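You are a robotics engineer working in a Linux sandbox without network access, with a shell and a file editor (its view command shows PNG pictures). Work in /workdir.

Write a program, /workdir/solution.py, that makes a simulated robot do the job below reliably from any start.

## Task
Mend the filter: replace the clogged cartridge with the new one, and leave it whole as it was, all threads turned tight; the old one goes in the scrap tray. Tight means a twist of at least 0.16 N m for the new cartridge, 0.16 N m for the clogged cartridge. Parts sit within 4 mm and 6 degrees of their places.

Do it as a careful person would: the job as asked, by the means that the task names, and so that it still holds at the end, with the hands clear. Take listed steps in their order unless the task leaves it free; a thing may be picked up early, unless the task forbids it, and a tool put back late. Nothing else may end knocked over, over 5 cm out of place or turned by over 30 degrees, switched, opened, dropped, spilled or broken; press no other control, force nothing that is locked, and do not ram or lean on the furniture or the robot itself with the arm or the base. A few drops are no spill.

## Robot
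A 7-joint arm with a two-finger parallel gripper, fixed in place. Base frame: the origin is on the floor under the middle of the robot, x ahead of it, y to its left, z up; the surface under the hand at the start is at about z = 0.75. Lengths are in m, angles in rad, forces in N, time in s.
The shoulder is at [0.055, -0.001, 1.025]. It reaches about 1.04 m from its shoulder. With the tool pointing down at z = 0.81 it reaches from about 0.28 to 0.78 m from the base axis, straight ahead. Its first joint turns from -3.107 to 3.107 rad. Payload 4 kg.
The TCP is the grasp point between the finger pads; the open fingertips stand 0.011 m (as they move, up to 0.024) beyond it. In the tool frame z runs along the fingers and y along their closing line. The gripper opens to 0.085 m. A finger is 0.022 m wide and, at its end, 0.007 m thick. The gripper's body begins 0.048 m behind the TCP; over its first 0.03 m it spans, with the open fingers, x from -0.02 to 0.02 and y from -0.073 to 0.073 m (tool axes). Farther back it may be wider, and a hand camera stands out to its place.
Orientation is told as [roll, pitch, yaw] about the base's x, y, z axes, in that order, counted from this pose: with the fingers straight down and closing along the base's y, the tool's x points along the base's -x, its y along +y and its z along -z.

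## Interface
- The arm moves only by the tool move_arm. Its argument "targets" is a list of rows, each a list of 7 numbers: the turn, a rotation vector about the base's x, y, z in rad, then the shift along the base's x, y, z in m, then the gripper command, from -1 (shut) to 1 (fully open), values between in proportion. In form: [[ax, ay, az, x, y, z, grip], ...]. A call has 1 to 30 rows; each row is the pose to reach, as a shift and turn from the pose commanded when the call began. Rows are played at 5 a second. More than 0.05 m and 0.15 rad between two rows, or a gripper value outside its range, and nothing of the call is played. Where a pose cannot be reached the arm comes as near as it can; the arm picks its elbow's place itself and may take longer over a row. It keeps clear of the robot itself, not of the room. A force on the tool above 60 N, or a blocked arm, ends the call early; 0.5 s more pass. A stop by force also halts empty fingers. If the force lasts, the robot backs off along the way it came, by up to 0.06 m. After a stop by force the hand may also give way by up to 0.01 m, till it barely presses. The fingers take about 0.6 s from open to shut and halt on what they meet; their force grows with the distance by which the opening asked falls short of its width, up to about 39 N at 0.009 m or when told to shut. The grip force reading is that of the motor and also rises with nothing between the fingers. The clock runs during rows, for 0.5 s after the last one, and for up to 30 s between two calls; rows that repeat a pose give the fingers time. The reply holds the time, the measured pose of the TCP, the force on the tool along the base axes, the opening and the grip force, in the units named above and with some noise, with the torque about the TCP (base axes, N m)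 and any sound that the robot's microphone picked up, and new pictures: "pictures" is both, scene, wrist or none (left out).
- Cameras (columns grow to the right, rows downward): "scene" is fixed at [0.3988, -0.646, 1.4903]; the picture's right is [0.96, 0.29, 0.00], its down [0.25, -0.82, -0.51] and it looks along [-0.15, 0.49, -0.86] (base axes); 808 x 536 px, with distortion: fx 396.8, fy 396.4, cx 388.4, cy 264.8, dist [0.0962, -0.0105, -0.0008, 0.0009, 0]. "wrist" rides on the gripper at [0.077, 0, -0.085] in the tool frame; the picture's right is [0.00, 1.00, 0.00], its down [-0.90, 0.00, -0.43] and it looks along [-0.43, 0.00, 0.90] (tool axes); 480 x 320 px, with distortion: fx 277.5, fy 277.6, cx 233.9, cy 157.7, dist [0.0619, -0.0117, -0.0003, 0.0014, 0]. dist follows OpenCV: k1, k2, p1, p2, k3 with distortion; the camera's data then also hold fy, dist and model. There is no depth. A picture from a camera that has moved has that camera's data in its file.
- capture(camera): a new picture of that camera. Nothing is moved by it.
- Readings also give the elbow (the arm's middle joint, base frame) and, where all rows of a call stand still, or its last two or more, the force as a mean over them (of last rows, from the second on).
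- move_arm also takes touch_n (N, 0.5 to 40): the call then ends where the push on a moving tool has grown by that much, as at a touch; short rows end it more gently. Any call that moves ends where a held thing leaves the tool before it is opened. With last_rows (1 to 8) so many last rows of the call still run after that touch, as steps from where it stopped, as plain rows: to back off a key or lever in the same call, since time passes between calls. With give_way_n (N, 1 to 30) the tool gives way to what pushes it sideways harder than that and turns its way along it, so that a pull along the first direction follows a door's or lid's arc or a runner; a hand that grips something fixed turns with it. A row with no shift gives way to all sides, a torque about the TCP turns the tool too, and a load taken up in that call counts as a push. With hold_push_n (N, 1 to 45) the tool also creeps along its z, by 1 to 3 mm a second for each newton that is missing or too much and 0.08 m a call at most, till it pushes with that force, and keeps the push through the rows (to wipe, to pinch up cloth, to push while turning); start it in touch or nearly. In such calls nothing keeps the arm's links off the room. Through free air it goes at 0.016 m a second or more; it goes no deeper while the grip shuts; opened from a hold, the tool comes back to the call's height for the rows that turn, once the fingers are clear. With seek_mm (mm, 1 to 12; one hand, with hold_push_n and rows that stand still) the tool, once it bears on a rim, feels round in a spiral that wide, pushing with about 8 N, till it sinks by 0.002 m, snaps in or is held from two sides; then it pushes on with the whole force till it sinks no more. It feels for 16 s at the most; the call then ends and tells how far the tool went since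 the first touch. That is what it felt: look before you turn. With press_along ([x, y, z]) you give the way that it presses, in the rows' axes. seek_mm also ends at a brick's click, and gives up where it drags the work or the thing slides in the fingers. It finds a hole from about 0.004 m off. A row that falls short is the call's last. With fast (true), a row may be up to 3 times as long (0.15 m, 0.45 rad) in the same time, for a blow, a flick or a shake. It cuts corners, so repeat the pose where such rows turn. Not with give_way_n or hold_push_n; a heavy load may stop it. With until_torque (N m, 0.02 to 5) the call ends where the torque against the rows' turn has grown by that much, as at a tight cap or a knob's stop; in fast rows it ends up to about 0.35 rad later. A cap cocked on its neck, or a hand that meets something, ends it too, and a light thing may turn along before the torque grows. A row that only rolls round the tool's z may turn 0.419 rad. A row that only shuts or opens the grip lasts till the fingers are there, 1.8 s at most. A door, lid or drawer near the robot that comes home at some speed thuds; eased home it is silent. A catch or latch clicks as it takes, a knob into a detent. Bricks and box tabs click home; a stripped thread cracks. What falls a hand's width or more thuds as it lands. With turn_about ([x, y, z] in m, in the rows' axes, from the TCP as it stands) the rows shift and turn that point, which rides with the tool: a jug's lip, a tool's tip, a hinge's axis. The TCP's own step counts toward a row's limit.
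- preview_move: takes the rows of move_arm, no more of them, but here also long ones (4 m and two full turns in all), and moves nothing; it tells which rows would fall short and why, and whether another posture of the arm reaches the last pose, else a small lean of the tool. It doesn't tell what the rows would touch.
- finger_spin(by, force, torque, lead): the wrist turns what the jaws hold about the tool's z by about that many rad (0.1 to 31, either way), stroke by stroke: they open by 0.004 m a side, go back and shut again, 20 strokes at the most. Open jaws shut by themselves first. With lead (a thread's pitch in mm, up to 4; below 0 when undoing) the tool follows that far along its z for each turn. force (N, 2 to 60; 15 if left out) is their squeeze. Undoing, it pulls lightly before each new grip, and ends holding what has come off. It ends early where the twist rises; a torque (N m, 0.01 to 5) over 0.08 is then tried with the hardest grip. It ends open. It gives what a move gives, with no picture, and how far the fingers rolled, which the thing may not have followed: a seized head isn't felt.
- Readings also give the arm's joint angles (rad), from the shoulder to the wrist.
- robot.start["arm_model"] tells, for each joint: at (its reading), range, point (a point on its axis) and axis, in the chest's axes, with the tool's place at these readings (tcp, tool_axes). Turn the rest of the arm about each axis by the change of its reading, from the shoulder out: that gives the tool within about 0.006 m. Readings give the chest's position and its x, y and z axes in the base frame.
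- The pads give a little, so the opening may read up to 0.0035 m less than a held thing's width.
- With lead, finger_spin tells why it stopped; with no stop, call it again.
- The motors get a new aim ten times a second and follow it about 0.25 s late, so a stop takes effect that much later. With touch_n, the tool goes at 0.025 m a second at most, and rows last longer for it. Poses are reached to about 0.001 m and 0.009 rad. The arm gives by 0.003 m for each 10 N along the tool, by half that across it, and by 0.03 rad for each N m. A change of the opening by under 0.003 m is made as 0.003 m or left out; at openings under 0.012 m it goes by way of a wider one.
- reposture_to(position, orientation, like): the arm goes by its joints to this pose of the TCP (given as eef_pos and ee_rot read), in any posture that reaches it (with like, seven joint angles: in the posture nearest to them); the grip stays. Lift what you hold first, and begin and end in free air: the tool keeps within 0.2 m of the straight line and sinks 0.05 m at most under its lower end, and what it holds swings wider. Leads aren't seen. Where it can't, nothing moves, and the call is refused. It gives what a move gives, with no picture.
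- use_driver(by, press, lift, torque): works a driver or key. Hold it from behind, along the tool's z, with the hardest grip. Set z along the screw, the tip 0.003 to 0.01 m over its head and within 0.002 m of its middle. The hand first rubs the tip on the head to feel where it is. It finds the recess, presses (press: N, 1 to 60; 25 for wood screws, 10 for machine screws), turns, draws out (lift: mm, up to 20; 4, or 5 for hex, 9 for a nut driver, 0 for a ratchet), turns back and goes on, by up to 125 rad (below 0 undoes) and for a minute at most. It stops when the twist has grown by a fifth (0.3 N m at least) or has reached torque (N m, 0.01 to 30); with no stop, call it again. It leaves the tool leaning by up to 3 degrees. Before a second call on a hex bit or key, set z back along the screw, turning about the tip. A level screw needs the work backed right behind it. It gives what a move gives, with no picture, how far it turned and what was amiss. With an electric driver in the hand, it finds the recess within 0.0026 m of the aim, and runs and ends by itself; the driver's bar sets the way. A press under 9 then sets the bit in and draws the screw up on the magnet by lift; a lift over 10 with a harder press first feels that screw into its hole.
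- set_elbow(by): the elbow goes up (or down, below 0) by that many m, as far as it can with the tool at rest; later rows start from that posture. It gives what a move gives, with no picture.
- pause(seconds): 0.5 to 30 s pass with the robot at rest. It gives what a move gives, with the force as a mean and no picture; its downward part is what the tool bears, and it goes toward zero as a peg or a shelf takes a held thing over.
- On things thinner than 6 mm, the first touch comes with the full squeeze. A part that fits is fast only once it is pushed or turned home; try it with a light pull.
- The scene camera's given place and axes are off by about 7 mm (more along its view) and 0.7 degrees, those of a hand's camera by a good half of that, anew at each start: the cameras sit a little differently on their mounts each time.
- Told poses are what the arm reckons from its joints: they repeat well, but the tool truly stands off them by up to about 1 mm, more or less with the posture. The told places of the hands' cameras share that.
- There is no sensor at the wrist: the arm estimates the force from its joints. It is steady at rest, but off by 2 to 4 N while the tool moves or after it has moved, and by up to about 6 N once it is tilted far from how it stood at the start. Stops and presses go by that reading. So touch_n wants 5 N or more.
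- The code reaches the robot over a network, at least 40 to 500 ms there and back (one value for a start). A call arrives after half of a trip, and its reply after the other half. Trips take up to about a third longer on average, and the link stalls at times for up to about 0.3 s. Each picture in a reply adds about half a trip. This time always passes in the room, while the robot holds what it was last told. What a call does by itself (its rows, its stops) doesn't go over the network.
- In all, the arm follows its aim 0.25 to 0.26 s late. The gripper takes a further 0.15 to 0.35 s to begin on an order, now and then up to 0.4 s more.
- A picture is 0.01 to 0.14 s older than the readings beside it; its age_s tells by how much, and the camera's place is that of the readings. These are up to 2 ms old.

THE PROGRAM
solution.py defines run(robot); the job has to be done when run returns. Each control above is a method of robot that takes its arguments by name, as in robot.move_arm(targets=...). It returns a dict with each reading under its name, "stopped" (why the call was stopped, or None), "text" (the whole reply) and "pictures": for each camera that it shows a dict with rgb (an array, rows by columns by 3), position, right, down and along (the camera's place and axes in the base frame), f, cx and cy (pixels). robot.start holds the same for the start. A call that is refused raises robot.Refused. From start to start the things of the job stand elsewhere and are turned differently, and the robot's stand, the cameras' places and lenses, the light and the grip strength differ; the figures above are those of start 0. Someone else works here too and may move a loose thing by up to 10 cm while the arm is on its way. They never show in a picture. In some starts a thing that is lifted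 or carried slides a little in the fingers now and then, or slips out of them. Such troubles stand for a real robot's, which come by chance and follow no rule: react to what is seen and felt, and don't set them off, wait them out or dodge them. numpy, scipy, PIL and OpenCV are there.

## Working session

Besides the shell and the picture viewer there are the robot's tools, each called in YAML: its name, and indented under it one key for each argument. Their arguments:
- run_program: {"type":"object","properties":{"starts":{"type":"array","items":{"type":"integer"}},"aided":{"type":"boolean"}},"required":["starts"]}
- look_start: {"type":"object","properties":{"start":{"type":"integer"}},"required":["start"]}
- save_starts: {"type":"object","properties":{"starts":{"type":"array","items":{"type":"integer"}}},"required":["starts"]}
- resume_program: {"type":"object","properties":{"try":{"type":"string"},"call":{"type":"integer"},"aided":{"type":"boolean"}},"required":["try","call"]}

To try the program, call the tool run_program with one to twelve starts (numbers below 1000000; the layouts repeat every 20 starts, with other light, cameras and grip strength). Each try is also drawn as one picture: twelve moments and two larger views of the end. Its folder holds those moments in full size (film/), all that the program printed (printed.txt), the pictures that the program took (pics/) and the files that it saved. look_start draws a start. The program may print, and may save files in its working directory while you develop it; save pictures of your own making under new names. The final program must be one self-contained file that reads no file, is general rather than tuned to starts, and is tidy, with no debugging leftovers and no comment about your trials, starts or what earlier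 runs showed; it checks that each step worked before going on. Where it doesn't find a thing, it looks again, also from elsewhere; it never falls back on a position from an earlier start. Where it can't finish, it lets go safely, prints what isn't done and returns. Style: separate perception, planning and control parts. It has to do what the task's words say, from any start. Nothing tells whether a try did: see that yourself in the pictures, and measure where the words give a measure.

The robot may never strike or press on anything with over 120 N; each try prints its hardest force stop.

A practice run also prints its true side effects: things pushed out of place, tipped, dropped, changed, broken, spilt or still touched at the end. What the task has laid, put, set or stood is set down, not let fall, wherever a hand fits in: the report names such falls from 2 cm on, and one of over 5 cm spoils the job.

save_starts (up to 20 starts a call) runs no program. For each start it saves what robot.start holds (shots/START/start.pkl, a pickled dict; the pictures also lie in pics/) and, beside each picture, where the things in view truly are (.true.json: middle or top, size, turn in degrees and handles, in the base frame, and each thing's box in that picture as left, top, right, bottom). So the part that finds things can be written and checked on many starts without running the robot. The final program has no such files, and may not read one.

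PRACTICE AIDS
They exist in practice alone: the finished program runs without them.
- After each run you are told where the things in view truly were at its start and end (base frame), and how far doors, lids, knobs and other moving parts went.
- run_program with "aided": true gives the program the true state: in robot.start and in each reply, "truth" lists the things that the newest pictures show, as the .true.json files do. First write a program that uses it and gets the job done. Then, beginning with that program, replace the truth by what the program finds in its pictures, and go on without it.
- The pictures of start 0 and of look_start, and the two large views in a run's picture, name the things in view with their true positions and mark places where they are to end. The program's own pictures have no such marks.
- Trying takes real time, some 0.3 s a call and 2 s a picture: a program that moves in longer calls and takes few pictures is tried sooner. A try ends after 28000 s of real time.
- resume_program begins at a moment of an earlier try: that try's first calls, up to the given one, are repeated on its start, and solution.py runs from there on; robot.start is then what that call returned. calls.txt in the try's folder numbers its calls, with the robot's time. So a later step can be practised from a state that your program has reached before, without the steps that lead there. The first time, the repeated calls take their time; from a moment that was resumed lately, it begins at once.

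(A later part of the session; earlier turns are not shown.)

```bash
cd /workdir; cat src/a_head.py src/b_perc.py
```

```text
"""Replace the clogged cartridge of a clay water filter.

The new cartridge is stood upright, the lid is set aside, the clogged cartridge is
unscrewed and stood in the scrap tray, the new one is screwed on tight and the lid
is put back.  The file has four parts: geometry, perception, planning and control.
"""
from contextlib import suppress
from copy import copy
from dataclasses import dataclass, replace
from itertools import product

import cv2
import numpy as np
from scipy.optimize import least_squares
from scipy.spatial.transform import Rotation

# =============================================================================
# Geometry
# =============================================================================

TABLE_Z = 0.75
UP = np.array([0.0, 0.0, 1.0])
TOOL_DOWN = np.diag([-1.0, 1.0, -1.0])
MAX_OPENING = 0.085

SHOULDER = np.array([0.055, 0.0, 1.025])
UPPER_ARM, FOREARM, HAND_LENGTH = 0.421, 0.314, 0.309
MAX_REACH = 0.722                       # from the shoulder to the wrist
CAMERA_AT = np.array([0.077, 0.0, -0.085])
CAMERA_AXIS = np.array([-0.431, 0.0, 0.902])
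CAMERA_SLANT = np.arcsin(0.431)


def unit(v):
    return v / np.maximum(np.linalg.norm(v, axis=-1, keepdims=True), 1e-12)


def wrap(angle):
    return (angle + np.pi) % (2 * np.pi) - np.pi


def turn(rotvec):
    return Rotation.from_rotvec(rotvec).as_matrix()


def turn_between(a, b):
    """Rotation vector, in base axes, that takes orientation a to orientation b."""
    return Rotation.from_matrix(b @ a.T).as_rotvec()


def bearing(angle):
    angle = np.asarray(angle, float)
    return np.stack([np.cos(angle), np.sin(angle), np.zeros_like(angle)], -1)


def at_height(xy, z):
    xy = np.asarray(xy, float)[..., :2]
    return np.concatenate([xy, np.broadcast_to(z, xy.shape[:-1])[..., None]], -1)


def apart(a, b):
    """Distance in the plane of the table."""
    return np.linalg.norm(np.asarray(a)[..., :2] - np.asarray(b)[..., :2], axis=-1)


def azimuth(point):
    point = np.asarray(point)
    return np.arctan2(point[..., 1] - SHOULDER[1], point[..., 0] - SHOULDER[0])


def tool_axes(heading, lean=0.0):
    """Tool down with its camera facing the heading, the fingers leant that way."""
    return turn(UP * heading) @ turn([0.0, -lean, 0.0]) @ TOOL_DOWN


def swing_and_heading(axes):
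    """Splits a tool orientation into a tilt about a level axis and a heading."""
    pivot = np.cross(-UP, axes[:, 2])
    swing = unit(pivot) * np.arctan2(np.linalg.norm(pivot), -axes[2, 2])
    upright = turn(-swing) @ axes
    return swing, np.arctan2(-upright[1, 0], -upright[0, 0])


@dataclass
class Pose:
    p: np.ndarray
    R: np.ndarray

    def shifted(self, by):
        return Pose(self.p + by, self.R)

    def advanced(self, by):
        return self.shifted(by * self.R[:, 2])

    @property
    def wrist(self):
        return self.p - HAND_LENGTH * self.R[:, 2]

    def moved(self, twist):
        """Shifted by the twist's first three numbers and turned by its last three."""
        return Pose(self.p + twist[:3], turn(twist[3:]) @ self.R)

    def place(self, points):
        return self.p + points @ self.R.T

    def compose(self, other):
        return Pose(self.place(other.p), self.R @ other.R)

    def inverse(self):
        return Pose(-self.p @ self.R, self.R.T)


def upright(xy, z=TABLE_Z, yaw=0.0):
    return Pose(at_height(xy, z), turn(UP * yaw))


def ring(radius, z, count=48):
    return at_height(radius * bearing(np.arange(count) * 2 * np.pi / count), z)


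def fingertip_depth(opening):
    """How far the fingertips stand beyond the TCP."""
    return 0.024 - 0.013 * (opening / MAX_OPENING) ** 3


# The parts, each in a frame whose origin is the middle of its foot.
POT_RADIUS, POT_FOOT_RADIUS, POT_HEIGHT = 0.097, 0.080, 0.140
BOWL_HEIGHTS, BOWL_RADII = (0.012, 0.055, POT_HEIGHT), (0.068, 0.081, 0.084)
LID_HEIGHT, LID_DOME, LID_EDGE, LID_PLUG = 0.053, 0.027, 0.013, 0.008
KNOB_WIDTH = 0.036
SEAT_HEIGHT, STUD_HEIGHT = 0.021, 0.032
WASHER_RADIUS, STUD_RADIUS = 0.016, 0.006
CARTRIDGE_LENGTH, BODY_RADIUS, CAP_RADIUS, CAP_LENGTH = 0.107, 0.025, 0.027, 0.018
TRAY_HALF, TRAY_HEIGHT, TRAY_FLOOR = np.array([0.075, 0.065]), 0.035, 0.004
LEAFLET_HALF, LEAFLET_HEIGHT, LEAFLET_LEAN, LEAFLET_DEPTH = 0.21, 0.265, 0.135, 0.195
RIM_Z = TABLE_Z + POT_HEIGHT
LID_ON_Z = RIM_Z - LID_PLUG
SEAT_Z = TABLE_Z + SEAT_HEIGHT
THREAD_LENGTH, THREAD_PITCH, THREAD_ANGLE = 0.005, 0.0018, 6 * np.pi


def lying(middle, yaw):
    """A cartridge on its side, its round end towards yaw."""
    R = turn(UP * yaw) @ turn([0.0, np.radians(92), 0.0])
    return Pose(at_height(middle, TABLE_Z + 0.026) - R[:, 2] * CARTRIDGE_LENGTH / 2, R)


def middle_of(cartridge):
    return cartridge.advanced(CARTRIDGE_LENGTH / 2).p


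def tilt_of(part):
    return np.arccos(np.clip(part.R[2, 2], -1, 1))


def stands(part):
    return tilt_of(part) < 0.1


def leans(part):
    return not stands(part) and abs(part.R[2, 2]) > 0.12


def righted(part):
    """The part swung upright about its foot by the shortest way."""
    return Pose(part.p, turn(-swing_and_heading(part.R @ TOOL_DOWN)[0]) @ part.R)


def settled(part, floor):
    """How a part comes to rest when it is let go in this pose just over a floor."""
    if tilt_of(part) < 0.45:
        return upright(part.p, floor)
    yaw = np.arctan2(part.R[1, 2], part.R[0, 2])
    return lying(middle_of(part), yaw).shifted(UP * (floor - TABLE_Z))


def prism_gap(across, above):
    """Signed distance to a solid, from the distances to its side and to its end."""
    return (np.hypot(np.maximum(across, 0), np.maximum(above, 0))
            + np.minimum(np.maximum(across, above), 0))


def cartridge_gap(cartridge, points):
    local = cartridge.inverse().place(points)
    radial, along = np.hypot(local[..., 0], local[..., 1]), local[..., 2]
    body = prism_gap(radial - BODY_RADIUS + 0.012,
                     np.maximum(along - CARTRIDGE_LENGTH + 0.012, 0.012 - along)) - 0.012
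    return np.minimum(body, prism_gap(radial - CAP_RADIUS, np.maximum(along - CAP_LENGTH, -along)))


def table_margin(table, points):
    """How far inside the table's edge the points lie."""
    inward = unit(np.roll(table, -1, 0) - table) @ np.array([[0.0, 1.0], [-1.0, 0.0]])
    inward *= np.sign(((table.mean(0) - table) * inward).sum(1))[:, None]
    return (np.asarray(points)[..., :2] @ inward.T - (table * inward).sum(1)).min(-1)


def pot_gap(pot, points):
    off, high = apart(points, pot.p), points[..., 2] - TABLE_Z
    hollow = np.minimum(np.interp(high, BOWL_HEIGHTS, BOWL_RADII) - off, high - BOWL_HEIGHTS[0])
    wall = np.interp(high, (0.0, 0.05), (POT_FOOT_RADIUS, POT_RADIUS))
    return np.min([np.maximum(prism_gap(off - wall, high - POT_HEIGHT), hollow),
                   prism_gap(off - WASHER_RADIUS, high - SEAT_HEIGHT),
                   prism_gap(off - STUD_RADIUS, high - STUD_HEIGHT)], axis=0)


def lid_gap(lid, points):
    local = lid.inverse().place(points)
    off, high = np.hypot(local[..., 0], local[..., 1]), local[..., 2]
    dome = np.interp(off, (0.0, POT_RADIUS), (LID_DOME + 0.003, LID_EDGE + 0.003))
    return np.minimum(prism_gap(off - POT_RADIUS, np.maximum(high - dome, -high)),
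                      prism_gap(off - KNOB_WIDTH / 2, np.maximum(high - LID_HEIGHT, -high)))


def tray_gap(tray, points):
    local = tray.inverse().place(points)
    off = prism_gap(*np.moveaxis(np.abs(local[..., :2]) - TRAY_HALF, -1, 0))
    hollow = np.minimum(-off - 0.005, local[..., 2] - TRAY_FLOOR)
    return np.maximum(prism_gap(off, local[..., 2] - TRAY_HEIGHT), hollow)


def leaflet_gap(leaflet, points):
    x, y, high = np.moveaxis(leaflet.inverse().place(points), -1, 0)
    face = (high * LEAFLET_LEAN - y * LEAFLET_HEIGHT) / np.hypot(LEAFLET_LEAN, LEAFLET_HEIGHT)
    return prism_gap(np.abs(x) - LEAFLET_HALF,
                     np.max([face, -y, y - LEAFLET_DEPTH, high - LEAFLET_HEIGHT], 0))


@dataclass
class Layout:
    """Where things are; None for what is in the hand, on the stud or not known."""
    table: np.ndarray = None
    pot: Pose = None
    lid: Pose = None
    tray: Pose = None
    leaflet: Pose = None
    new: Pose = None
    old: Pose = None

    @property
    def lid_is_aside(self):
        return self.lid is not None and stands(self.lid) and self.lid.p[2] < TABLE_Z + 0.01

    def in_pot(self, point):
        return apart(point, self.pot.p) < BOWL_RADII[-1]

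    def in_tray(self, point):
        return bool(self.tray) and np.all(np.abs(self.tray.inverse().place(point)[:2]) < TRAY_HALF)

    def rests_in_tray(self, cartridge):
        return not leans(cartridge) and all(self.in_tray(cartridge.advanced(along).p)
                                            for along in (0.0, CARTRIDGE_LENGTH))

    def floor(self, point):
        """Height of what a thing at this place would rest on."""
        return TABLE_Z + max(BOWL_HEIGHTS[0] * self.in_pot(point), TRAY_FLOOR * self.in_tray(point))

    def gap(self, points):
        """Distance from the points to the nearest thing on the table."""
        things = ((self.pot, pot_gap), (self.lid, lid_gap), (self.tray, tray_gap),
                  (self.leaflet, leaflet_gap), (self.new, cartridge_gap), (self.old, cartridge_gap))
        return np.min([gap(thing, points) for thing, gap in things if thing], axis=0)

    def floor_gap(self, places):
        return np.min([self.gap(at_height(places, TABLE_Z + z)) for z in (0.002, 0.026)], axis=0)


# =============================================================================
# Perception
# =============================================================================

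SLIDE = np.eye(6)[[0, 1]]               # freedoms of a round thing on the table
SLIDE_AND_TURN = np.eye(6)[[0, 1, 5]]
SHIFT, FREE = np.eye(6)[:3], np.eye(6)
LEAST_FIT, SURE_FIT = 0.9, 1.3           # scores of a cartridge's fit, 2 at the most
MOUNT_SPREAD = np.array([0.003] * 3 + [0.006] * 3)


def ramp(value, low, high):
    return np.clip((value - low) / (high - low), 0.0, 1.0)


def lookup(image, pixels):
    """Interpolated image values at an array of pixel positions of any shape."""
    flat = pixels.reshape(-1, 2).astype(np.float32)
    padded = np.concatenate([flat, np.zeros((-len(flat) % 512 + 512, 2), np.float32)])
    values = cv2.remap(image, padded.reshape(-1, 512, 2), None, cv2.INTER_LINEAR,
                       borderMode=cv2.BORDER_REPLICATE)
    return values.reshape(len(padded), -1)[:len(flat)].reshape(pixels.shape[:-1] + image.shape[2:])


@dataclass
class Optics:
    """What has been learnt about a camera: its mounting error and its hue of clay."""
    mount: np.ndarray
    clay_hue: float = 19.0


class View:
    """One picture with its camera's geometry and its maps of materials."""

    def __init__(self, picture, optics, tool=None, opening=MAX_OPENING):
        self.optics, self.tool = optics, tool
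        self.rgb = cv2.GaussianBlur(np.asarray(picture["rgb"], np.float32) / 255, (0, 0), 0.7)
        self.told = Pose(np.asarray(picture["position"], float),
                         np.array([picture[k] for k in ("right", "down", "along")], float).T)
        self.focal = np.array([picture["f"], picture.get("fy", picture["f"])], float)
        self.centre = np.array([picture["cx"], picture["cy"]], float)
        self.dist = np.asarray(picture.get("dist", np.zeros(5)), float)
        self.clear = np.zeros(self.rgb.shape[:2], np.float32)
        self.clear[2:-2, 2:-2] = 1.0
        self._maps = {}
        if tool is not None:
            self._hide_fingers(opening)

    def _hide_fingers(self, opening):
        tip = fingertip_depth(opening) + 0.003
        for side in (-1, 1):
            for half, inner, outer, back, front in ((0.014, -0.002, 0.014, -0.03, tip),
                                                    (0.021, 0.002, 0.045, -0.05, tip - 0.036)):
                self.hide(self.tool.place(np.array(
                    [[x, side * (opening / 2 + y), z]
                     for x in (-half, half) for y in (inner, outer) for z in (back, front)])))

    def hide(self, points):
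        """Disregards what lies behind the convex body with these corners."""
        cv2.fillConvexPoly(self.clear, self.hull(points), 0.0)

    def part(self, points, within):
        """The view of only what is within, or without, the outline of a convex body."""
        view = copy(self)
        mask = cv2.fillConvexPoly(np.zeros_like(self.clear), self.hull(points), 1.0)
        view.clear = self.clear * (mask if within else 1 - mask)
        return view

    def hull(self, points):
        pixels = np.clip(self.project(points), -4000, 4000)
        return cv2.convexHull(np.round(pixels).astype(np.int32))

    def camera(self, mount=None):
        mount = self.optics.mount if mount is None else mount
        return self.told.compose(Pose(mount[:3], turn(mount[3:])))

    def project(self, points, mount=None):
        camera = self.camera(mount)
        local = (points - camera.p) @ camera.R
        flat = local[..., :2] / np.maximum(local[..., 2:], 1e-3)
        x, y = flat[..., 0], flat[..., 1]
        k1, k2, p1, p2, k3 = self.dist
        r2 = np.minimum(x * x + y * y, 4.0)
        radial = 1 + r2 * (k1 + r2 * (k2 + r2 * k3))
        bent = np.stack([x * radial + 2 * p1 * x * y + p2 * (r2 + 2 * x * x),
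                         y * radial + 2 * p2 * x * y + p1 * (r2 + 2 * y * y)], -1)
        return bent * self.focal + self.centre

    def on_level(self, pixel, z):
        """The point at height z that a pixel shows."""
        bent = (np.asarray(pixel, float) - self.centre) / self.focal
        flat = cv2.undistortPoints(bent.reshape(1, 1, 2), np.eye(3), self.dist).ravel()
        camera = self.camera()
        ray = camera.R @ np.append(flat, 1.0)
        return camera.p + ray * (z - camera.p[2]) / min(ray[2], -1e-3)

    def sample(self, material, points):
        """How much the points look like the material, and which of them are in view."""
        pixels = self.project(points)
        return lookup(self.material(material), pixels), lookup(self.clear, pixels) > 0.9

    def material(self, name):
        key = (name, self.optics.clay_hue)
        if key not in self._maps:
            self._maps[key] = self._classify(name).astype(np.float32)
        return self._maps[key]

    def _classify(self, name):
        hue, saturation, value = cv2.split(cv2.cvtColor(self.rgb, cv2.COLOR_RGB2HSV))
        hue = (hue + 180) % 360 - 180
        red, _, blue = cv2.split(self.rgb)
        clay_hue, light = self.optics.clay_hue, np.percentile(value, 90)
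        yellowish = ramp(hue, clay_hue + 2.5, clay_hue + 6.5)
        pale = ramp(saturation * value / (value + 0.1), 0.42, 0.16)
        if name == "hue":
            return hue
        if name == "clay":
            return ramp(hue, 5, 10) * (1 - yellowish) * ramp(saturation, 0.4, 0.55)
        if name == "smooth clay":
            shade = np.log(value + 0.1)
            slope = np.hypot(*np.gradient(cv2.GaussianBlur(shade, (0, 0), 1.0)))
            return self.material("clay") * ramp(slope, 0.025, 0.008)
< truncated lines 390-568 >
...DIUS + 0.006, 0.0), grid(guess.p, 0.033, 0.003), z=top)
        guesses.append(upright((closer or guess).p, z))
    pose, support = best_fit(views, shape, guesses, SLIDE, (6, 4, 3))
    note('round', support, **{'pot' if shape is POT_SHAPE else 'lid': pose})
    return pose if support > least else None


def looks_covered(view, pot):
    """Whether clay is seen all along the line where a cartridge would stand in the pot."""
    heights = np.linspace(SEAT_HEIGHT, SEAT_HEIGHT + CARTRIDGE_LENGTH, 8)
    clay = mean_look([view], "clay", pot.place(np.array([ring(0.008, z, 8) for z in heights])))
    note('covered', np.sort(clay))
    return np.sort(np.nan_to_num(clay))[0] > 0.4


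def guess_lid(views, pot):
    """Rough poses of the lid: flat on the table, flat on the pot, and leaning on the pot."""
    inside = np.vstack([ring(r, LID_EDGE, 16) for r in (0.06, 0.075, 0.088)])
    edge = ring(POT_RADIUS, LID_EDGE)
    guesses = []
    for z, within in ((TABLE_Z, 0.5), (RIM_Z - LID_PLUG / 2, POT_RADIUS)):
        places = grid(pot.p, within, 0.005)
        places = places[mean_look(views, "clay", at_height(places, z)[:, None] + inside[::6]) > 0.6]
        guesses.append(best_match(views, "smooth clay", inside, edge, places, z=z)[0])
    leaning = []
    for tilt in np.radians(np.arange(48, 76, 4)):
        R = turn([0.0, tilt, 0.0])
        low = np.array([POT_RADIUS + POT_HEIGHT / np.tan(tilt), 0.0, 0.0])
        lid = Pose(low - POT_RADIUS * R[:, 0], R)
        spun, score = best_match(views, "smooth clay", lid.place(inside), lid.place(edge),
                                 pot.p[None], np.radians(np.arange(0, 360, 3)))
        leaning.append((score, spun and spun.compose(lid)))
    guesses.append(max(leaning, key=lambda guess: guess[0])[1])
    return [guess for guess in guesses if guess]


def find_lid(views, pot, prior=None):
    """The lid, however it lies, or None; with a prior it is sought near that alone."""
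    fits, widths = [], (10, 6, 4, 3, 3)
    for guess in [prior] if prior else guess_lid(views, pot):
        options = [(FREE, 0.0), (SHIFT, 0.08), (SLIDE, 0.12)]
        for freedoms, bonus in options if stands(guess) else options[:1]:
            pose, support = fit_outline(views, LID_SHAPE, guess, freedoms, widths)
            face = mean_look(views, "smooth clay", pose.place(ring(0.07, LID_EDGE + 0.005)))
            rim = apart(pose.p, pot.p) < 0.015 and not looks_covered(views[0], pot)
            if face > 0.5 and not rim:
                fits.append((support + bonus, pose))
    score, pose = max(fits, key=lambda fit: fit[0], default=(0.0, None))
    note('lid', *[f[0] for f in fits], lid=pose)
    return pose if score > 0.6 else None


def find_stud(views, near, within):
    """The pot's pose as given by its bare stud on the washer, or None."""
    washer = ring(WASHER_RADIUS - 0.004, SEAT_HEIGHT, 12)
    guess, score = best_match(views, "grey", washer, ring(WASHER_RADIUS + 0.011, SEAT_HEIGHT, 12),
                              grid(near, within, 0.003))
    if score < 0.4:
        return None
    pot, support = fit_outline(views, STUD_SHAPE, guess, SLIDE, (6, 4, 3, 3))
    tip = contrast(views, "white", pot.place(ring(STUD_RADIUS / 2, STUD_HEIGHT, 8)), pot.place(washer))
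    note('stud', score, support, tip, pot=pot)
    return pot if support > 0.6 and tip > 0.2 else None


def calibrate(views, lid):
    """Learns the hand camera's mounting error from several views of the lid."""
    optics = views[0].optics
    hues = [values[seen] for values, seen in
            (view.sample("hue", lid.place(ring(0.07, LID_EDGE))) for view in views)]
    optics.clay_hue = float(np.median(np.concatenate(hues)))
    for width in (14, 6, 3):
        edges = [find_edges(view, LID_ON_SHAPE, lid, width) for view in views]

        def errors(x, start=lid, edges=edges):
            trial = start.moved(x[6:] @ SLIDE)
            return np.concatenate([misfit(v, e, trial, x[:6]) * e[3] for v, e in zip(views, edges)])

        def robust(x, scale=width / 5, errors=errors):
            error = errors(x)
            return np.append(error / np.sqrt(1 + (error / scale) ** 2), 2 * x[:6] / MOUNT_SPREAD)

        x = least_squares(robust, np.append(optics.mount, [0.0, 0.0]), x_scale=0.003).x
        support = np.mean((np.abs(errors(x)) < 1.0) & (np.concatenate([e[3] for e in edges]) > 0.3))
        optics.mount, lid = x[:6], lid.moved(x[6:] @ SLIDE)
    return lid, float(support)


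def find_tray(views, places, prior=None):
    steps = (-1, -0.5, 0, 0.5, 1)
    inside = np.vstack([rectangle(TRAY_HALF - margin, TRAY_HEIGHT, steps)
                        for margin in (0.012, 0.035)])
    outside = rectangle(TRAY_HALF + 0.012, TRAY_HEIGHT, steps)
    places = places[mean_look(views, "grey", at_height(places, TABLE_Z)[:, None] + inside) > 0.4]
    guess, score = best_match(views, "grey", inside, outside, places, np.radians(range(0, 180, 10)))
    guesses = [prior] if prior else []
    if score > 0.3:
        guesses += [guess, guess.compose(upright([0.0, 0.0], 0.0, np.pi / 2))]
    tray, support = best_fit(views, TRAY_SHAPE, guesses, SLIDE_AND_TURN, (16, 10, 6, 3, 3))
    note('tray', support, tray=tray)
    return tray if support > 0.65 else None


def find_leaflet(views, pot):
    across, up = np.linspace(-0.19, 0.19, 9), np.linspace(0.05, 0.6, 5)
    sides = np.array([[-1.0], [1.0]])
    inside = np.vstack([on_leaflet(across, 0.03), on_leaflet(sides * (LEAFLET_HALF - 0.01), up)])
    outside = np.vstack([on_leaflet(across, 0.0) - [0.0, 0.02, 0.0],
                         on_leaflet(sides * (LEAFLET_HALF + 0.02), up)])
    places = grid(pot.p, 0.5, 0.015)
    places = places[mean_look(views, "white", at_height(places, TABLE_Z)[:, None]
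                              + ring(0.02, 0.0, 8)) > 0.15]
    yaws = azimuth(pot.p) - np.pi / 2 + np.radians(np.arange(-75, 76, 5))
    guess, score = best_match(views, "white", inside, outside, places, yaws)
    if score < 0.3:
        return None
    leaflet, support = fit_outline(views, LEAFLET_SHAPE, guess, SLIDE_AND_TURN)
    note('leaflet', support)
    return leaflet if support > 0.35 else None


def likeness(views, shape, pose):
    """How well the pieces' materials fill the shape's silhouette and end at it."""
    scores = []
    for view in views:
        masks = [cv2.fillConvexPoly(np.zeros(view.clear.shape, np.uint8),
                                    view.hull(pose.place(corners)), 1) for _, corners in shape]
        whole = np.max(masks, axis=0)
        size = int(np.sqrt(whole.sum()) / 6) * 2 + 3
        around = (cv2.dilate(whole, np.ones((size, size), np.uint8)) > whole) & (view.clear > 0)
        own = [(mask > np.sum(masks, axis=0) - mask) & (view.clear > 0) for mask in masks]
        if min(mask.sum() for mask in own) >= 8 and around.any():
            scores.append(np.mean([view.material(name)[mask].mean()
                                   - 0.5 * view.material(name)[around].mean()
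                                   for (name, _), mask in zip(shape, own)]))
    return float(np.mean(scores)) if scores else 0.0


def blue_spots(view):
    count, _, stats, centres = cv2.connectedComponentsWithStats(
        ((view.material("blue") > 0.5) & (view.clear > 0)).astype(np.uint8))
    return [centres[i] for i in range(1, count) if stats[i, cv2.CC_STAT_AREA] >= 8]


def guess_cartridge(view, shape, spot, tilt, floor):
    """The likeliest cartridge of this tilt on the floor whose cap shows at the spot."""
    leant = turn([0.0, tilt, 0.0])
    foot_z = floor - min((corners @ leant.T)[:, 2].min() for _, corners in shape)
    towards = view.camera().p - view.on_level(spot, floor + 0.02)
    guesses = []
    for yaw in np.radians(np.arange(0, 360, 15)) if tilt else [0.0]:
        R = turn(UP * yaw) @ leant
        axis = R[:, 2]
        seen = axis * CAP_LENGTH / 2 + 0.018 * unit(towards - (towards @ axis) * axis)
        pose = Pose(view.on_level(spot, foot_z + seen[2]) - seen, R)
        guesses.append((likeness([view], shape, pose), pose))
    return max(guesses, key=lambda guess: guess[0])


def guess_standing(views, material, allowed, count=5):
    """Likely places of a standing cartridge whose cap is hidden under it or in the shade."""
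    top = CARTRIDGE_LENGTH - 0.01
    inside = np.vstack([ring(0.016, top, 8), np.outer([0.04, 0.06, 0.08, top], UP)])
    places = at_height(grid(views[0].camera().p, 0.6, 0.006), TABLE_Z)
    places = places[allowed(places + UP * 0.05)]
    score = sum(contrast([view], "dark brown" if material == OLD else material,
                         places[:, None] + inside, places[:, None] + ring(0.033, top, 12))
                for view in views)
    guesses = []
    while len(guesses) < count and score.max(initial=0.0) > 0.15:
        guesses.append(upright(places[score.argmax()]))
        score[apart(places, guesses[-1].p) < 0.04] = 0.0
    return guesses


def fit_cartridge(views, material, allowed, floor, prior):
    """The best fit of a cartridge where allowed(points) holds, as a score and a pose.

    It is first sought standing or lying on floor(point), and only then leaning on something.
    """
    shape = cartridge_shape(material)
    spots = [(view, spot, view.on_level(spot, TABLE_Z + 0.035))
             for view in views for spot in blue_spots(view)]

    def fit(guess, freedoms, penalty=0.0):
        size = np.mean([v.focal[0] / np.linalg.norm(v.camera().p - guess.p) for v in views])
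        widths = (int(0.016 * size) + 2, int(0.009 * size) + 2, 5, 3, 3)
        pose, support = fit_outline(views, shape, guess, freedoms, widths)
        body = pose.place(np.outer(np.linspace(0.03, 0.09, 6), UP))
        mistaken = (mean_look(views, OLD if material == NEW else NEW, body)
                    > mean_look(views, material, body) + 0.4)
        height = min(pose.place(corners)[:, 2].min() for _, corners in shape) - TABLE_Z
        good = allowed(middle_of(pose)) and support > 0.5 and -0.012 < height < 0.05 and not mistaken
        return (support + likeness(views, shape, pose) - penalty if good else 0.0), pose

    def fit_at_rest(guess):
        guess = settled(guess, floor(middle_of(guess)))
        return fit(guess, SLIDE if stands(guess) else SLIDE_AND_TURN)

    def guesses(tilts, count):
        found = [guess_cartridge(view, shape, spot, tilt, floor(point))
                 for view, spot, point in spots if allowed(point) for tilt in np.radians(tilts)]
        return [pose for _, pose in sorted(found, key=lambda guess: -guess[0])[:count]]

    def best(fits):
        return sorted(fits, key=lambda fit: -fit[0])[:3]

    priors = [prior] if prior and allowed(middle_of(prior)) else []
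    fits = best([fit_at_rest(guess) for guess in priors + guesses((0, 92), 5)])
    if fits and fits[0][0] > SURE_FIT:
        others = [fits[0][1]]
    else:
        fits = best(fits + [fit_at_rest(guess) for guess in guess_standing(views, material, allowed)])
        others = [pose for _, pose in fits] + guesses((20, 40, 60, 75, 110), 6)
    fits += [fit(guess, FREE, 0.15 if len(views) > 1 else 0.35) for guess in priors + others]
    score, pose = max(fits, key=lambda fit: fit[0], default=(0.0, None))
    note('cartridge', score, len(fits), **{'cart' if material == NEW else 'old': pose})
    return score, pose


def find_cartridge(views, name, layout):
    """The new or the old cartridge on the table or loose in the open pot, or None.

    One view does not tell the distance of a cartridge that leans on something.
    """
    pot, other = layout.pot, layout.old if name == "new" else layout.new
    regions = {False: np.vstack([ring(POT_FOOT_RADIUS, 0.0), ring(POT_RADIUS, POT_HEIGHT)]),
               True: ring(BOWL_RADII[-1], POT_HEIGHT)}
    fits = []
    for in_pot in (False, True) if layout.lid_is_aside else (False,):
        def allowed(points, in_pot=in_pot):
            return ((layout.in_pot(points) == in_pot) & (table_margin(layout.table, points) > -0.05)
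                    & (other is None or cartridge_gap(other, points) > 0.012))

        parts = [view.part(pot.place(regions[in_pot]), within=in_pot) for view in views]
        fits.append(fit_cartridge(parts, MATERIALS[name], allowed, layout.floor, getattr(layout, name)))
        if fits[-1][0] > SURE_FIT:
            break
    score, pose = max(fits, key=lambda fit: fit[0])
    return pose if score > LEAST_FIT and (len(views) > 1 or not leans(pose)) else None


def find_on_stud(view, name, pot):
    """The cartridge if the view shows it upright on the stud, else None."""
    score, pose = fit_cartridge([view], MATERIALS[name], lambda points: apart(points, pot.p) < 0.006,
                                lambda point: SEAT_Z, upright(pot.p, SEAT_Z))
    return pose if score > LEAST_FIT and stands(pose) else None


def find_held(view, shape, held):
    """The pose in the tool frame of a thing in the fingers, or None.

    It may have slid or swung between the pads; one held crosswise may also sit askew.
    """
    expected, closing = view.tool.compose(held), view.tool.R[:, 1]
    askew = unit(np.cross(closing, expected.R[:, 2]))
    freedoms = np.vstack([SHIFT, [0, 0, 0, *closing], [0, 0, 0, *askew]])
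    near, far = (8, 4, 3), (24, 14, 8, 4, 3)
    fits = []
    for count, widths, bonus in ((3, near, 0.12), (3, far, 0.1), (4, far, 0.05), (5, far, 0.0)):
        pose, support = fit_outline([view], shape, expected, freedoms[:count], widths)
        fits.append((support + bonus, pose))
    score, pose = max(fits, key=lambda fit: fit[0])
    note('held', *[f[0] for f in fits], pose.p - expected.p, **{'lid' if shape is LID_SHAPE else 'cart' if shape[-1][0] == NEW else 'old': pose})
    return view.tool.inverse().compose(pose) if score > 0.6 else None


def find_table(views, pot, things):
    """Corners of the convex part of the table top seen around the pot."""
    step, half = 0.008, 0.64
    places = grid(pot.p, half, step)
    side = int(round(np.sqrt(len(places))))
    total, count = np.zeros(len(places)), np.zeros(len(places))
    for view in views:
        pixels = view.project(at_height(places, TABLE_Z))
        clear = view.clear.copy()
        for corners in things:
            cv2.fillConvexPoly(clear, view.hull(corners), 0.0)
        seen = lookup(cv2.erode(clear, np.ones((3, 3), np.uint8)), pixels) > 0.9
        total += lookup(view.material("wood"), pixels) * seen
        count += seen
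    wood = total / np.maximum(count, 1)
    typical = np.median(wood[(count > 0) & (apart(places, pot.p) < 0.2)])
    mask = (wood > 0.68 * typical) | (apart(places, pot.p) < 0.14)
    mask = cv2.morphologyEx(mask.reshape(side, side).astype(np.uint8), cv2.MORPH_OPEN,
                            np.ones((3, 3), np.uint8))
    labels = cv2.connectedComponents(mask)[1].ravel()
    top = (labels == labels[apart(places, pot.p).argmin()]) & (wood > 0.68 * typical)
    return cv2.convexHull(places[top].astype(np.float32)).reshape(-1, 2).astype(float)
```

```bash
cd /workdir; sed -n 105,310p src/b_perc.py
```

```text
        if key not in self._maps:
            self._maps[key] = self._classify(name).astype(np.float32)
        return self._maps[key]

    def _classify(self, name):
        hue, saturation, value = cv2.split(cv2.cvtColor(self.rgb, cv2.COLOR_RGB2HSV))
        hue = (hue + 180) % 360 - 180
        red, _, blue = cv2.split(self.rgb)
        clay_hue, light = self.optics.clay_hue, np.percentile(value, 90)
        yellowish = ramp(hue, clay_hue + 2.5, clay_hue + 6.5)
        pale = ramp(saturation * value / (value + 0.1), 0.42, 0.16)
        if name == "hue":
            return hue
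        if name == "clay":
            return ramp(hue, 5, 10) * (1 - yellowish) * ramp(saturation, 0.4, 0.55)
        if name == "smooth clay":
            shade = np.log(value + 0.1)
            slope = np.hypot(*np.gradient(cv2.GaussianBlur(shade, (0, 0), 1.0)))
            return self.material("clay") * ramp(slope, 0.025, 0.008)
        if name == "wood":
            return yellowish * ramp(hue, 54, 46) * saturation * np.sqrt(value / light)
        if name == "blue":
            return ramp((blue - red) / (blue + red + 0.1), -0.03, 0.12)
        if name == "grey":
            return pale
        if name == "white":
            return pale * ramp(value / light, 0.3, 0.7)
        if name == "brown":
            return ramp(hue, clay_hue + 1, clay_hue + 6) * ramp(saturation, 0.3, 0.45)
        if name == "dark brown":
            return self.material("brown") * ramp(value / light, 0.95, 0.55)
        raise ValueError(name)


# A shape is a list of convex pieces, each a material and the piece's corner points.
# A piece with no material is not sought; it only blots out the edges that meet it.
def cartridge_shape(material):
    arc = np.linspace(0, np.pi / 2, 5)
    rounded = [ring(BODY_RADIUS - 0.013 * (1 - np.cos(a)),
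                    CARTRIDGE_LENGTH - 0.013 * (1 - np.sin(a)), 32) for a in arc]
    return [("blue", np.vstack([ring(CAP_RADIUS, z, 32) for z in (0.0, CAP_LENGTH)])),
            (material, np.vstack([ring(BODY_RADIUS, CAP_LENGTH, 32), *rounded]))]


def rectangle(half, z, steps=(-1, 1)):
    return np.array([[half[0] * a, half[1] * b, z] for a in steps for b in steps
                     if max(abs(a), abs(b)) == 1])


def on_leaflet(across, up):
    """Points of the leaflet's face; its frame has x along the foot and y to the back."""
    across, up = np.broadcast_arrays(across, up)
    return np.stack([across, up * LEAFLET_LEAN, up * LEAFLET_HEIGHT], -1).reshape(-1, 3)


NEW, OLD = "white", "brown"
MATERIALS = {"new": NEW, "old": OLD}
POT_WALL = np.vstack([ring(POT_RADIUS - 0.003, z) for z in (0.02, POT_HEIGHT - 0.01)])
POT_SHAPE = [("clay", ring(POT_RADIUS, POT_HEIGHT, 96)), (None, POT_WALL)]
LID_SHAPE = [("clay", np.vstack([ring(POT_RADIUS, z, 96) for z in (LID_PLUG, LID_EDGE)]))]
LID_ON_SHAPE = LID_SHAPE + [(None, POT_WALL - UP * (LID_ON_Z - TABLE_Z))]
STUD_SHAPE = [("white", np.vstack([ring(STUD_RADIUS, z, 24) for z in (SEAT_HEIGHT, STUD_HEIGHT)]))]
TRAY_SHAPE = [("grey", np.vstack([rectangle(TRAY_HALF - 0.013, TRAY_HEIGHT) + point
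                                  for point in ring(0.011, 0.0, 16)]))]
LEAFLET_SHAPE = [("white", on_leaflet([[-LEAFLET_HALF], [LEAFLET_HALF]], [0.0, 1.0]))]


def outline(view, corners, spacing=3.0):
    """Points along the silhouette of a convex piece, and their outward pixel normals."""
    pixels = view.project(corners)
    order = cv2.convexHull(pixels.astype(np.float32), returnPoints=False).ravel()
    order = np.append(order, order[0])
    sides = np.diff(pixels[order], axis=0)
    run = np.append(0.0, np.cumsum(np.linalg.norm(sides, axis=1)))
    marks = np.linspace(0, run[-1], int(np.clip(run[-1] / spacing, 24, 240)), endpoint=False)
    side = np.searchsorted(run, marks, side="right") - 1
    share = ((marks - run[side]) / (run[side + 1] - run[side]))[:, None]
    points = corners[order[side]] * (1 - share) + corners[order[side + 1]] * share
    normals = unit(sides[side] @ np.array([[0.0, -1.0], [1.0, 0.0]]))
    outward = ((pixels[order[side]] - pixels[order].mean(0)) * normals).sum(1)
    return points, normals * np.sign(outward)[:, None]


def find_edges(view, shape, pose, width):
    """Seeks the shape's outline in the picture, up to width pixels from where it is expected.

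    Gives points of the shape, their normals, the edge pixels and the edges' strengths.
    """
    found = []
    offsets = np.arange(-width - 3.0, width + 3.1, 0.5)
    for material, corners in shape:
        if material is None:
            continue
        points, normals = outline(view, pose.place(corners))
        pixels = view.project(points)
        usable = lookup(view.clear, pixels) > 0.9
        for _, other in shape:
            if other is not corners:
                hull = view.hull(pose.place(other))
                usable &= [cv2.pointPolygonTest(hull, tuple(map(float, q)), True) < -0.5
                           for q in pixels]
        points, normals, pixels = points[usable], normals[usable], pixels[usable]
        if not len(points):
            continue
        lines = pixels[:, None] + offsets[None, :, None] * normals[:, None]
        colour, kind = lookup(view.rgb, lines), lookup(view.material(material), lines)
        inner, outer = colour[:, 3:-9], colour[:, 9:-3]
        step = np.linalg.norm(inner - outer, axis=-1) / (0.15 + (inner + outer).mean(-1) / 2)
        step *= lookup(view.clear, lines)[:, 6:-6] > 0.9
        score = step * (0.1 + kind[:, :-12]) * (1.1 - 0.8 * kind[:, 12:])
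        score *= 1 - 0.5 * (offsets[6:-6] / width) ** 2
        best = score.argmax(1)
        near = np.abs(np.arange(step.shape[1]) - best[:, None]) <= 4
        peak = np.maximum(step - 0.75 * (step * near).max(1, keepdims=True), 0) * near + 1e-9
        edge = (peak * offsets[6:-6]).sum(1) / peak.sum(1)
        found.append((pose.inverse().place(points), normals, pixels + edge[:, None] * normals,
                      ramp(score.max(1), 0.01, 0.12)))
    if not found:
        return np.zeros((0, 3)), np.zeros((0, 2)), np.zeros((0, 2)), np.zeros(0)
    return [np.concatenate(column) for column in zip(*found)]


def misfit(view, edges, pose, mount=None):
    points, normals, pixels, _ = edges
    return ((view.project(pose.place(points), mount) - pixels) * normals).sum(1)


def fit_outline(views, shape, pose, freedoms, widths=(10, 6, 3, 3)):
    """Moves a shape onto its edges in the views; gives its pose and the share of edges met."""
    for width in widths:
        edges = [find_edges(view, shape, pose, width) for view in views]
        strength = np.concatenate([e[3] for e in edges])
        if len(strength) < 15:
            return pose, 0.0

        def errors(amounts, start=pose, edges=edges):
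            trial = start.moved(amounts @ freedoms)
            return np.concatenate([misfit(v, e, trial) for v, e in zip(views, edges)])

        amounts = least_squares(lambda a: np.append(errors(a) * strength, 20 * a),
                                np.zeros(len(freedoms)), loss="cauchy", f_scale=width / 5,
                                x_scale=0.01, max_nfev=30).x
        support = np.mean((np.abs(errors(amounts)) < 1.5) & (strength > 0.3))
        pose = pose.moved(amounts @ freedoms)
    return pose, float(support)


def grid(centre, half, step):
    steps = np.arange(-half, half + step / 2, step)
    return np.asarray(centre)[:2] + np.stack(np.meshgrid(steps, steps), -1).reshape(-1, 2)


def mean_look(views, material, points):
    """Mean likeness to the material over the last axis of points; nan if mostly unseen."""
    total = count = 0.0
    for view in views:
        values, seen = view.sample(material, points)
        total, count = total + (values * seen).sum(-1), count + seen.sum(-1)
    return np.where(count >= 0.5 * points.shape[-2], total / np.maximum(count, 1), np.nan)


def contrast(views, material, inside, outside):
    """How much more the inside points show the material than the outside ones."""
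    return np.nan_to_num(mean_look(views, material, inside) - mean_look(views, material, outside))


def best_match(views, material, inside, outside, places, yaws=(0.0,), z=TABLE_Z):
    """The pose at which the inside points show the material and the outside ones do not."""
    best, best_score = None, 0.0
    origins = at_height(places, z)[:, None]
    for yaw in yaws if len(places) else ():
        axes = turn(UP * yaw).T
        score = contrast(views, material, origins + inside @ axes, origins + outside @ axes)
        if score.max() > best_score:
            best, best_score = upright(places[score.argmax()], z, yaw), float(score.max())
    return best, best_score


def guess_disc(views, z, near, within):
    """Rough place of a clay disc as wide as the pot whose top edge is at height z."""
    places = grid(near, within, 0.012)
    places = places[apart(places, SHOULDER) < 0.85]
    inside = np.vstack([ring(r, 0.0, 12) for r in (0.045, 0.083)])
    return best_match(views, "clay", inside, ring(0.112, 0.0, 24), places, z=z)


def best_fit(views, shape, guesses, freedoms, widths):
    fits = [fit_outline(views, shape, guess, freedoms, widths) for guess in guesses]
    return max(fits, key=lambda fit: fit[1], default=(None, 0.0))


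def find_round(views, shape, z, near, within, least=0.55):
    """The lid or the open pot with its foot at height z, or None."""
    top, guesses = z + shape[0][1][:, 2].max(), [upright(near, z)]
    guess, score = guess_disc(views, top, near, within)
    if score > 0.3:
        closer, _ = best_match(views, "clay", ring(POT_RADIUS - 0.005, 0.0),
                               ring(POT_RADIUS + 0.006, 0.0), grid(guess.p, 0.033, 0.003), z=top)
        guesses.append(upright((closer or guess).p, z))
    pose, support = best_fit(views, shape, guesses, SLIDE, (6, 4, 3))
    note('round', support, **{'pot' if shape is POT_SHAPE else 'lid': pose})
    return pose if support > least else None


def looks_covered(view, pot):
    """Whether clay is seen all along the line where a cartridge would stand in the pot."""
```

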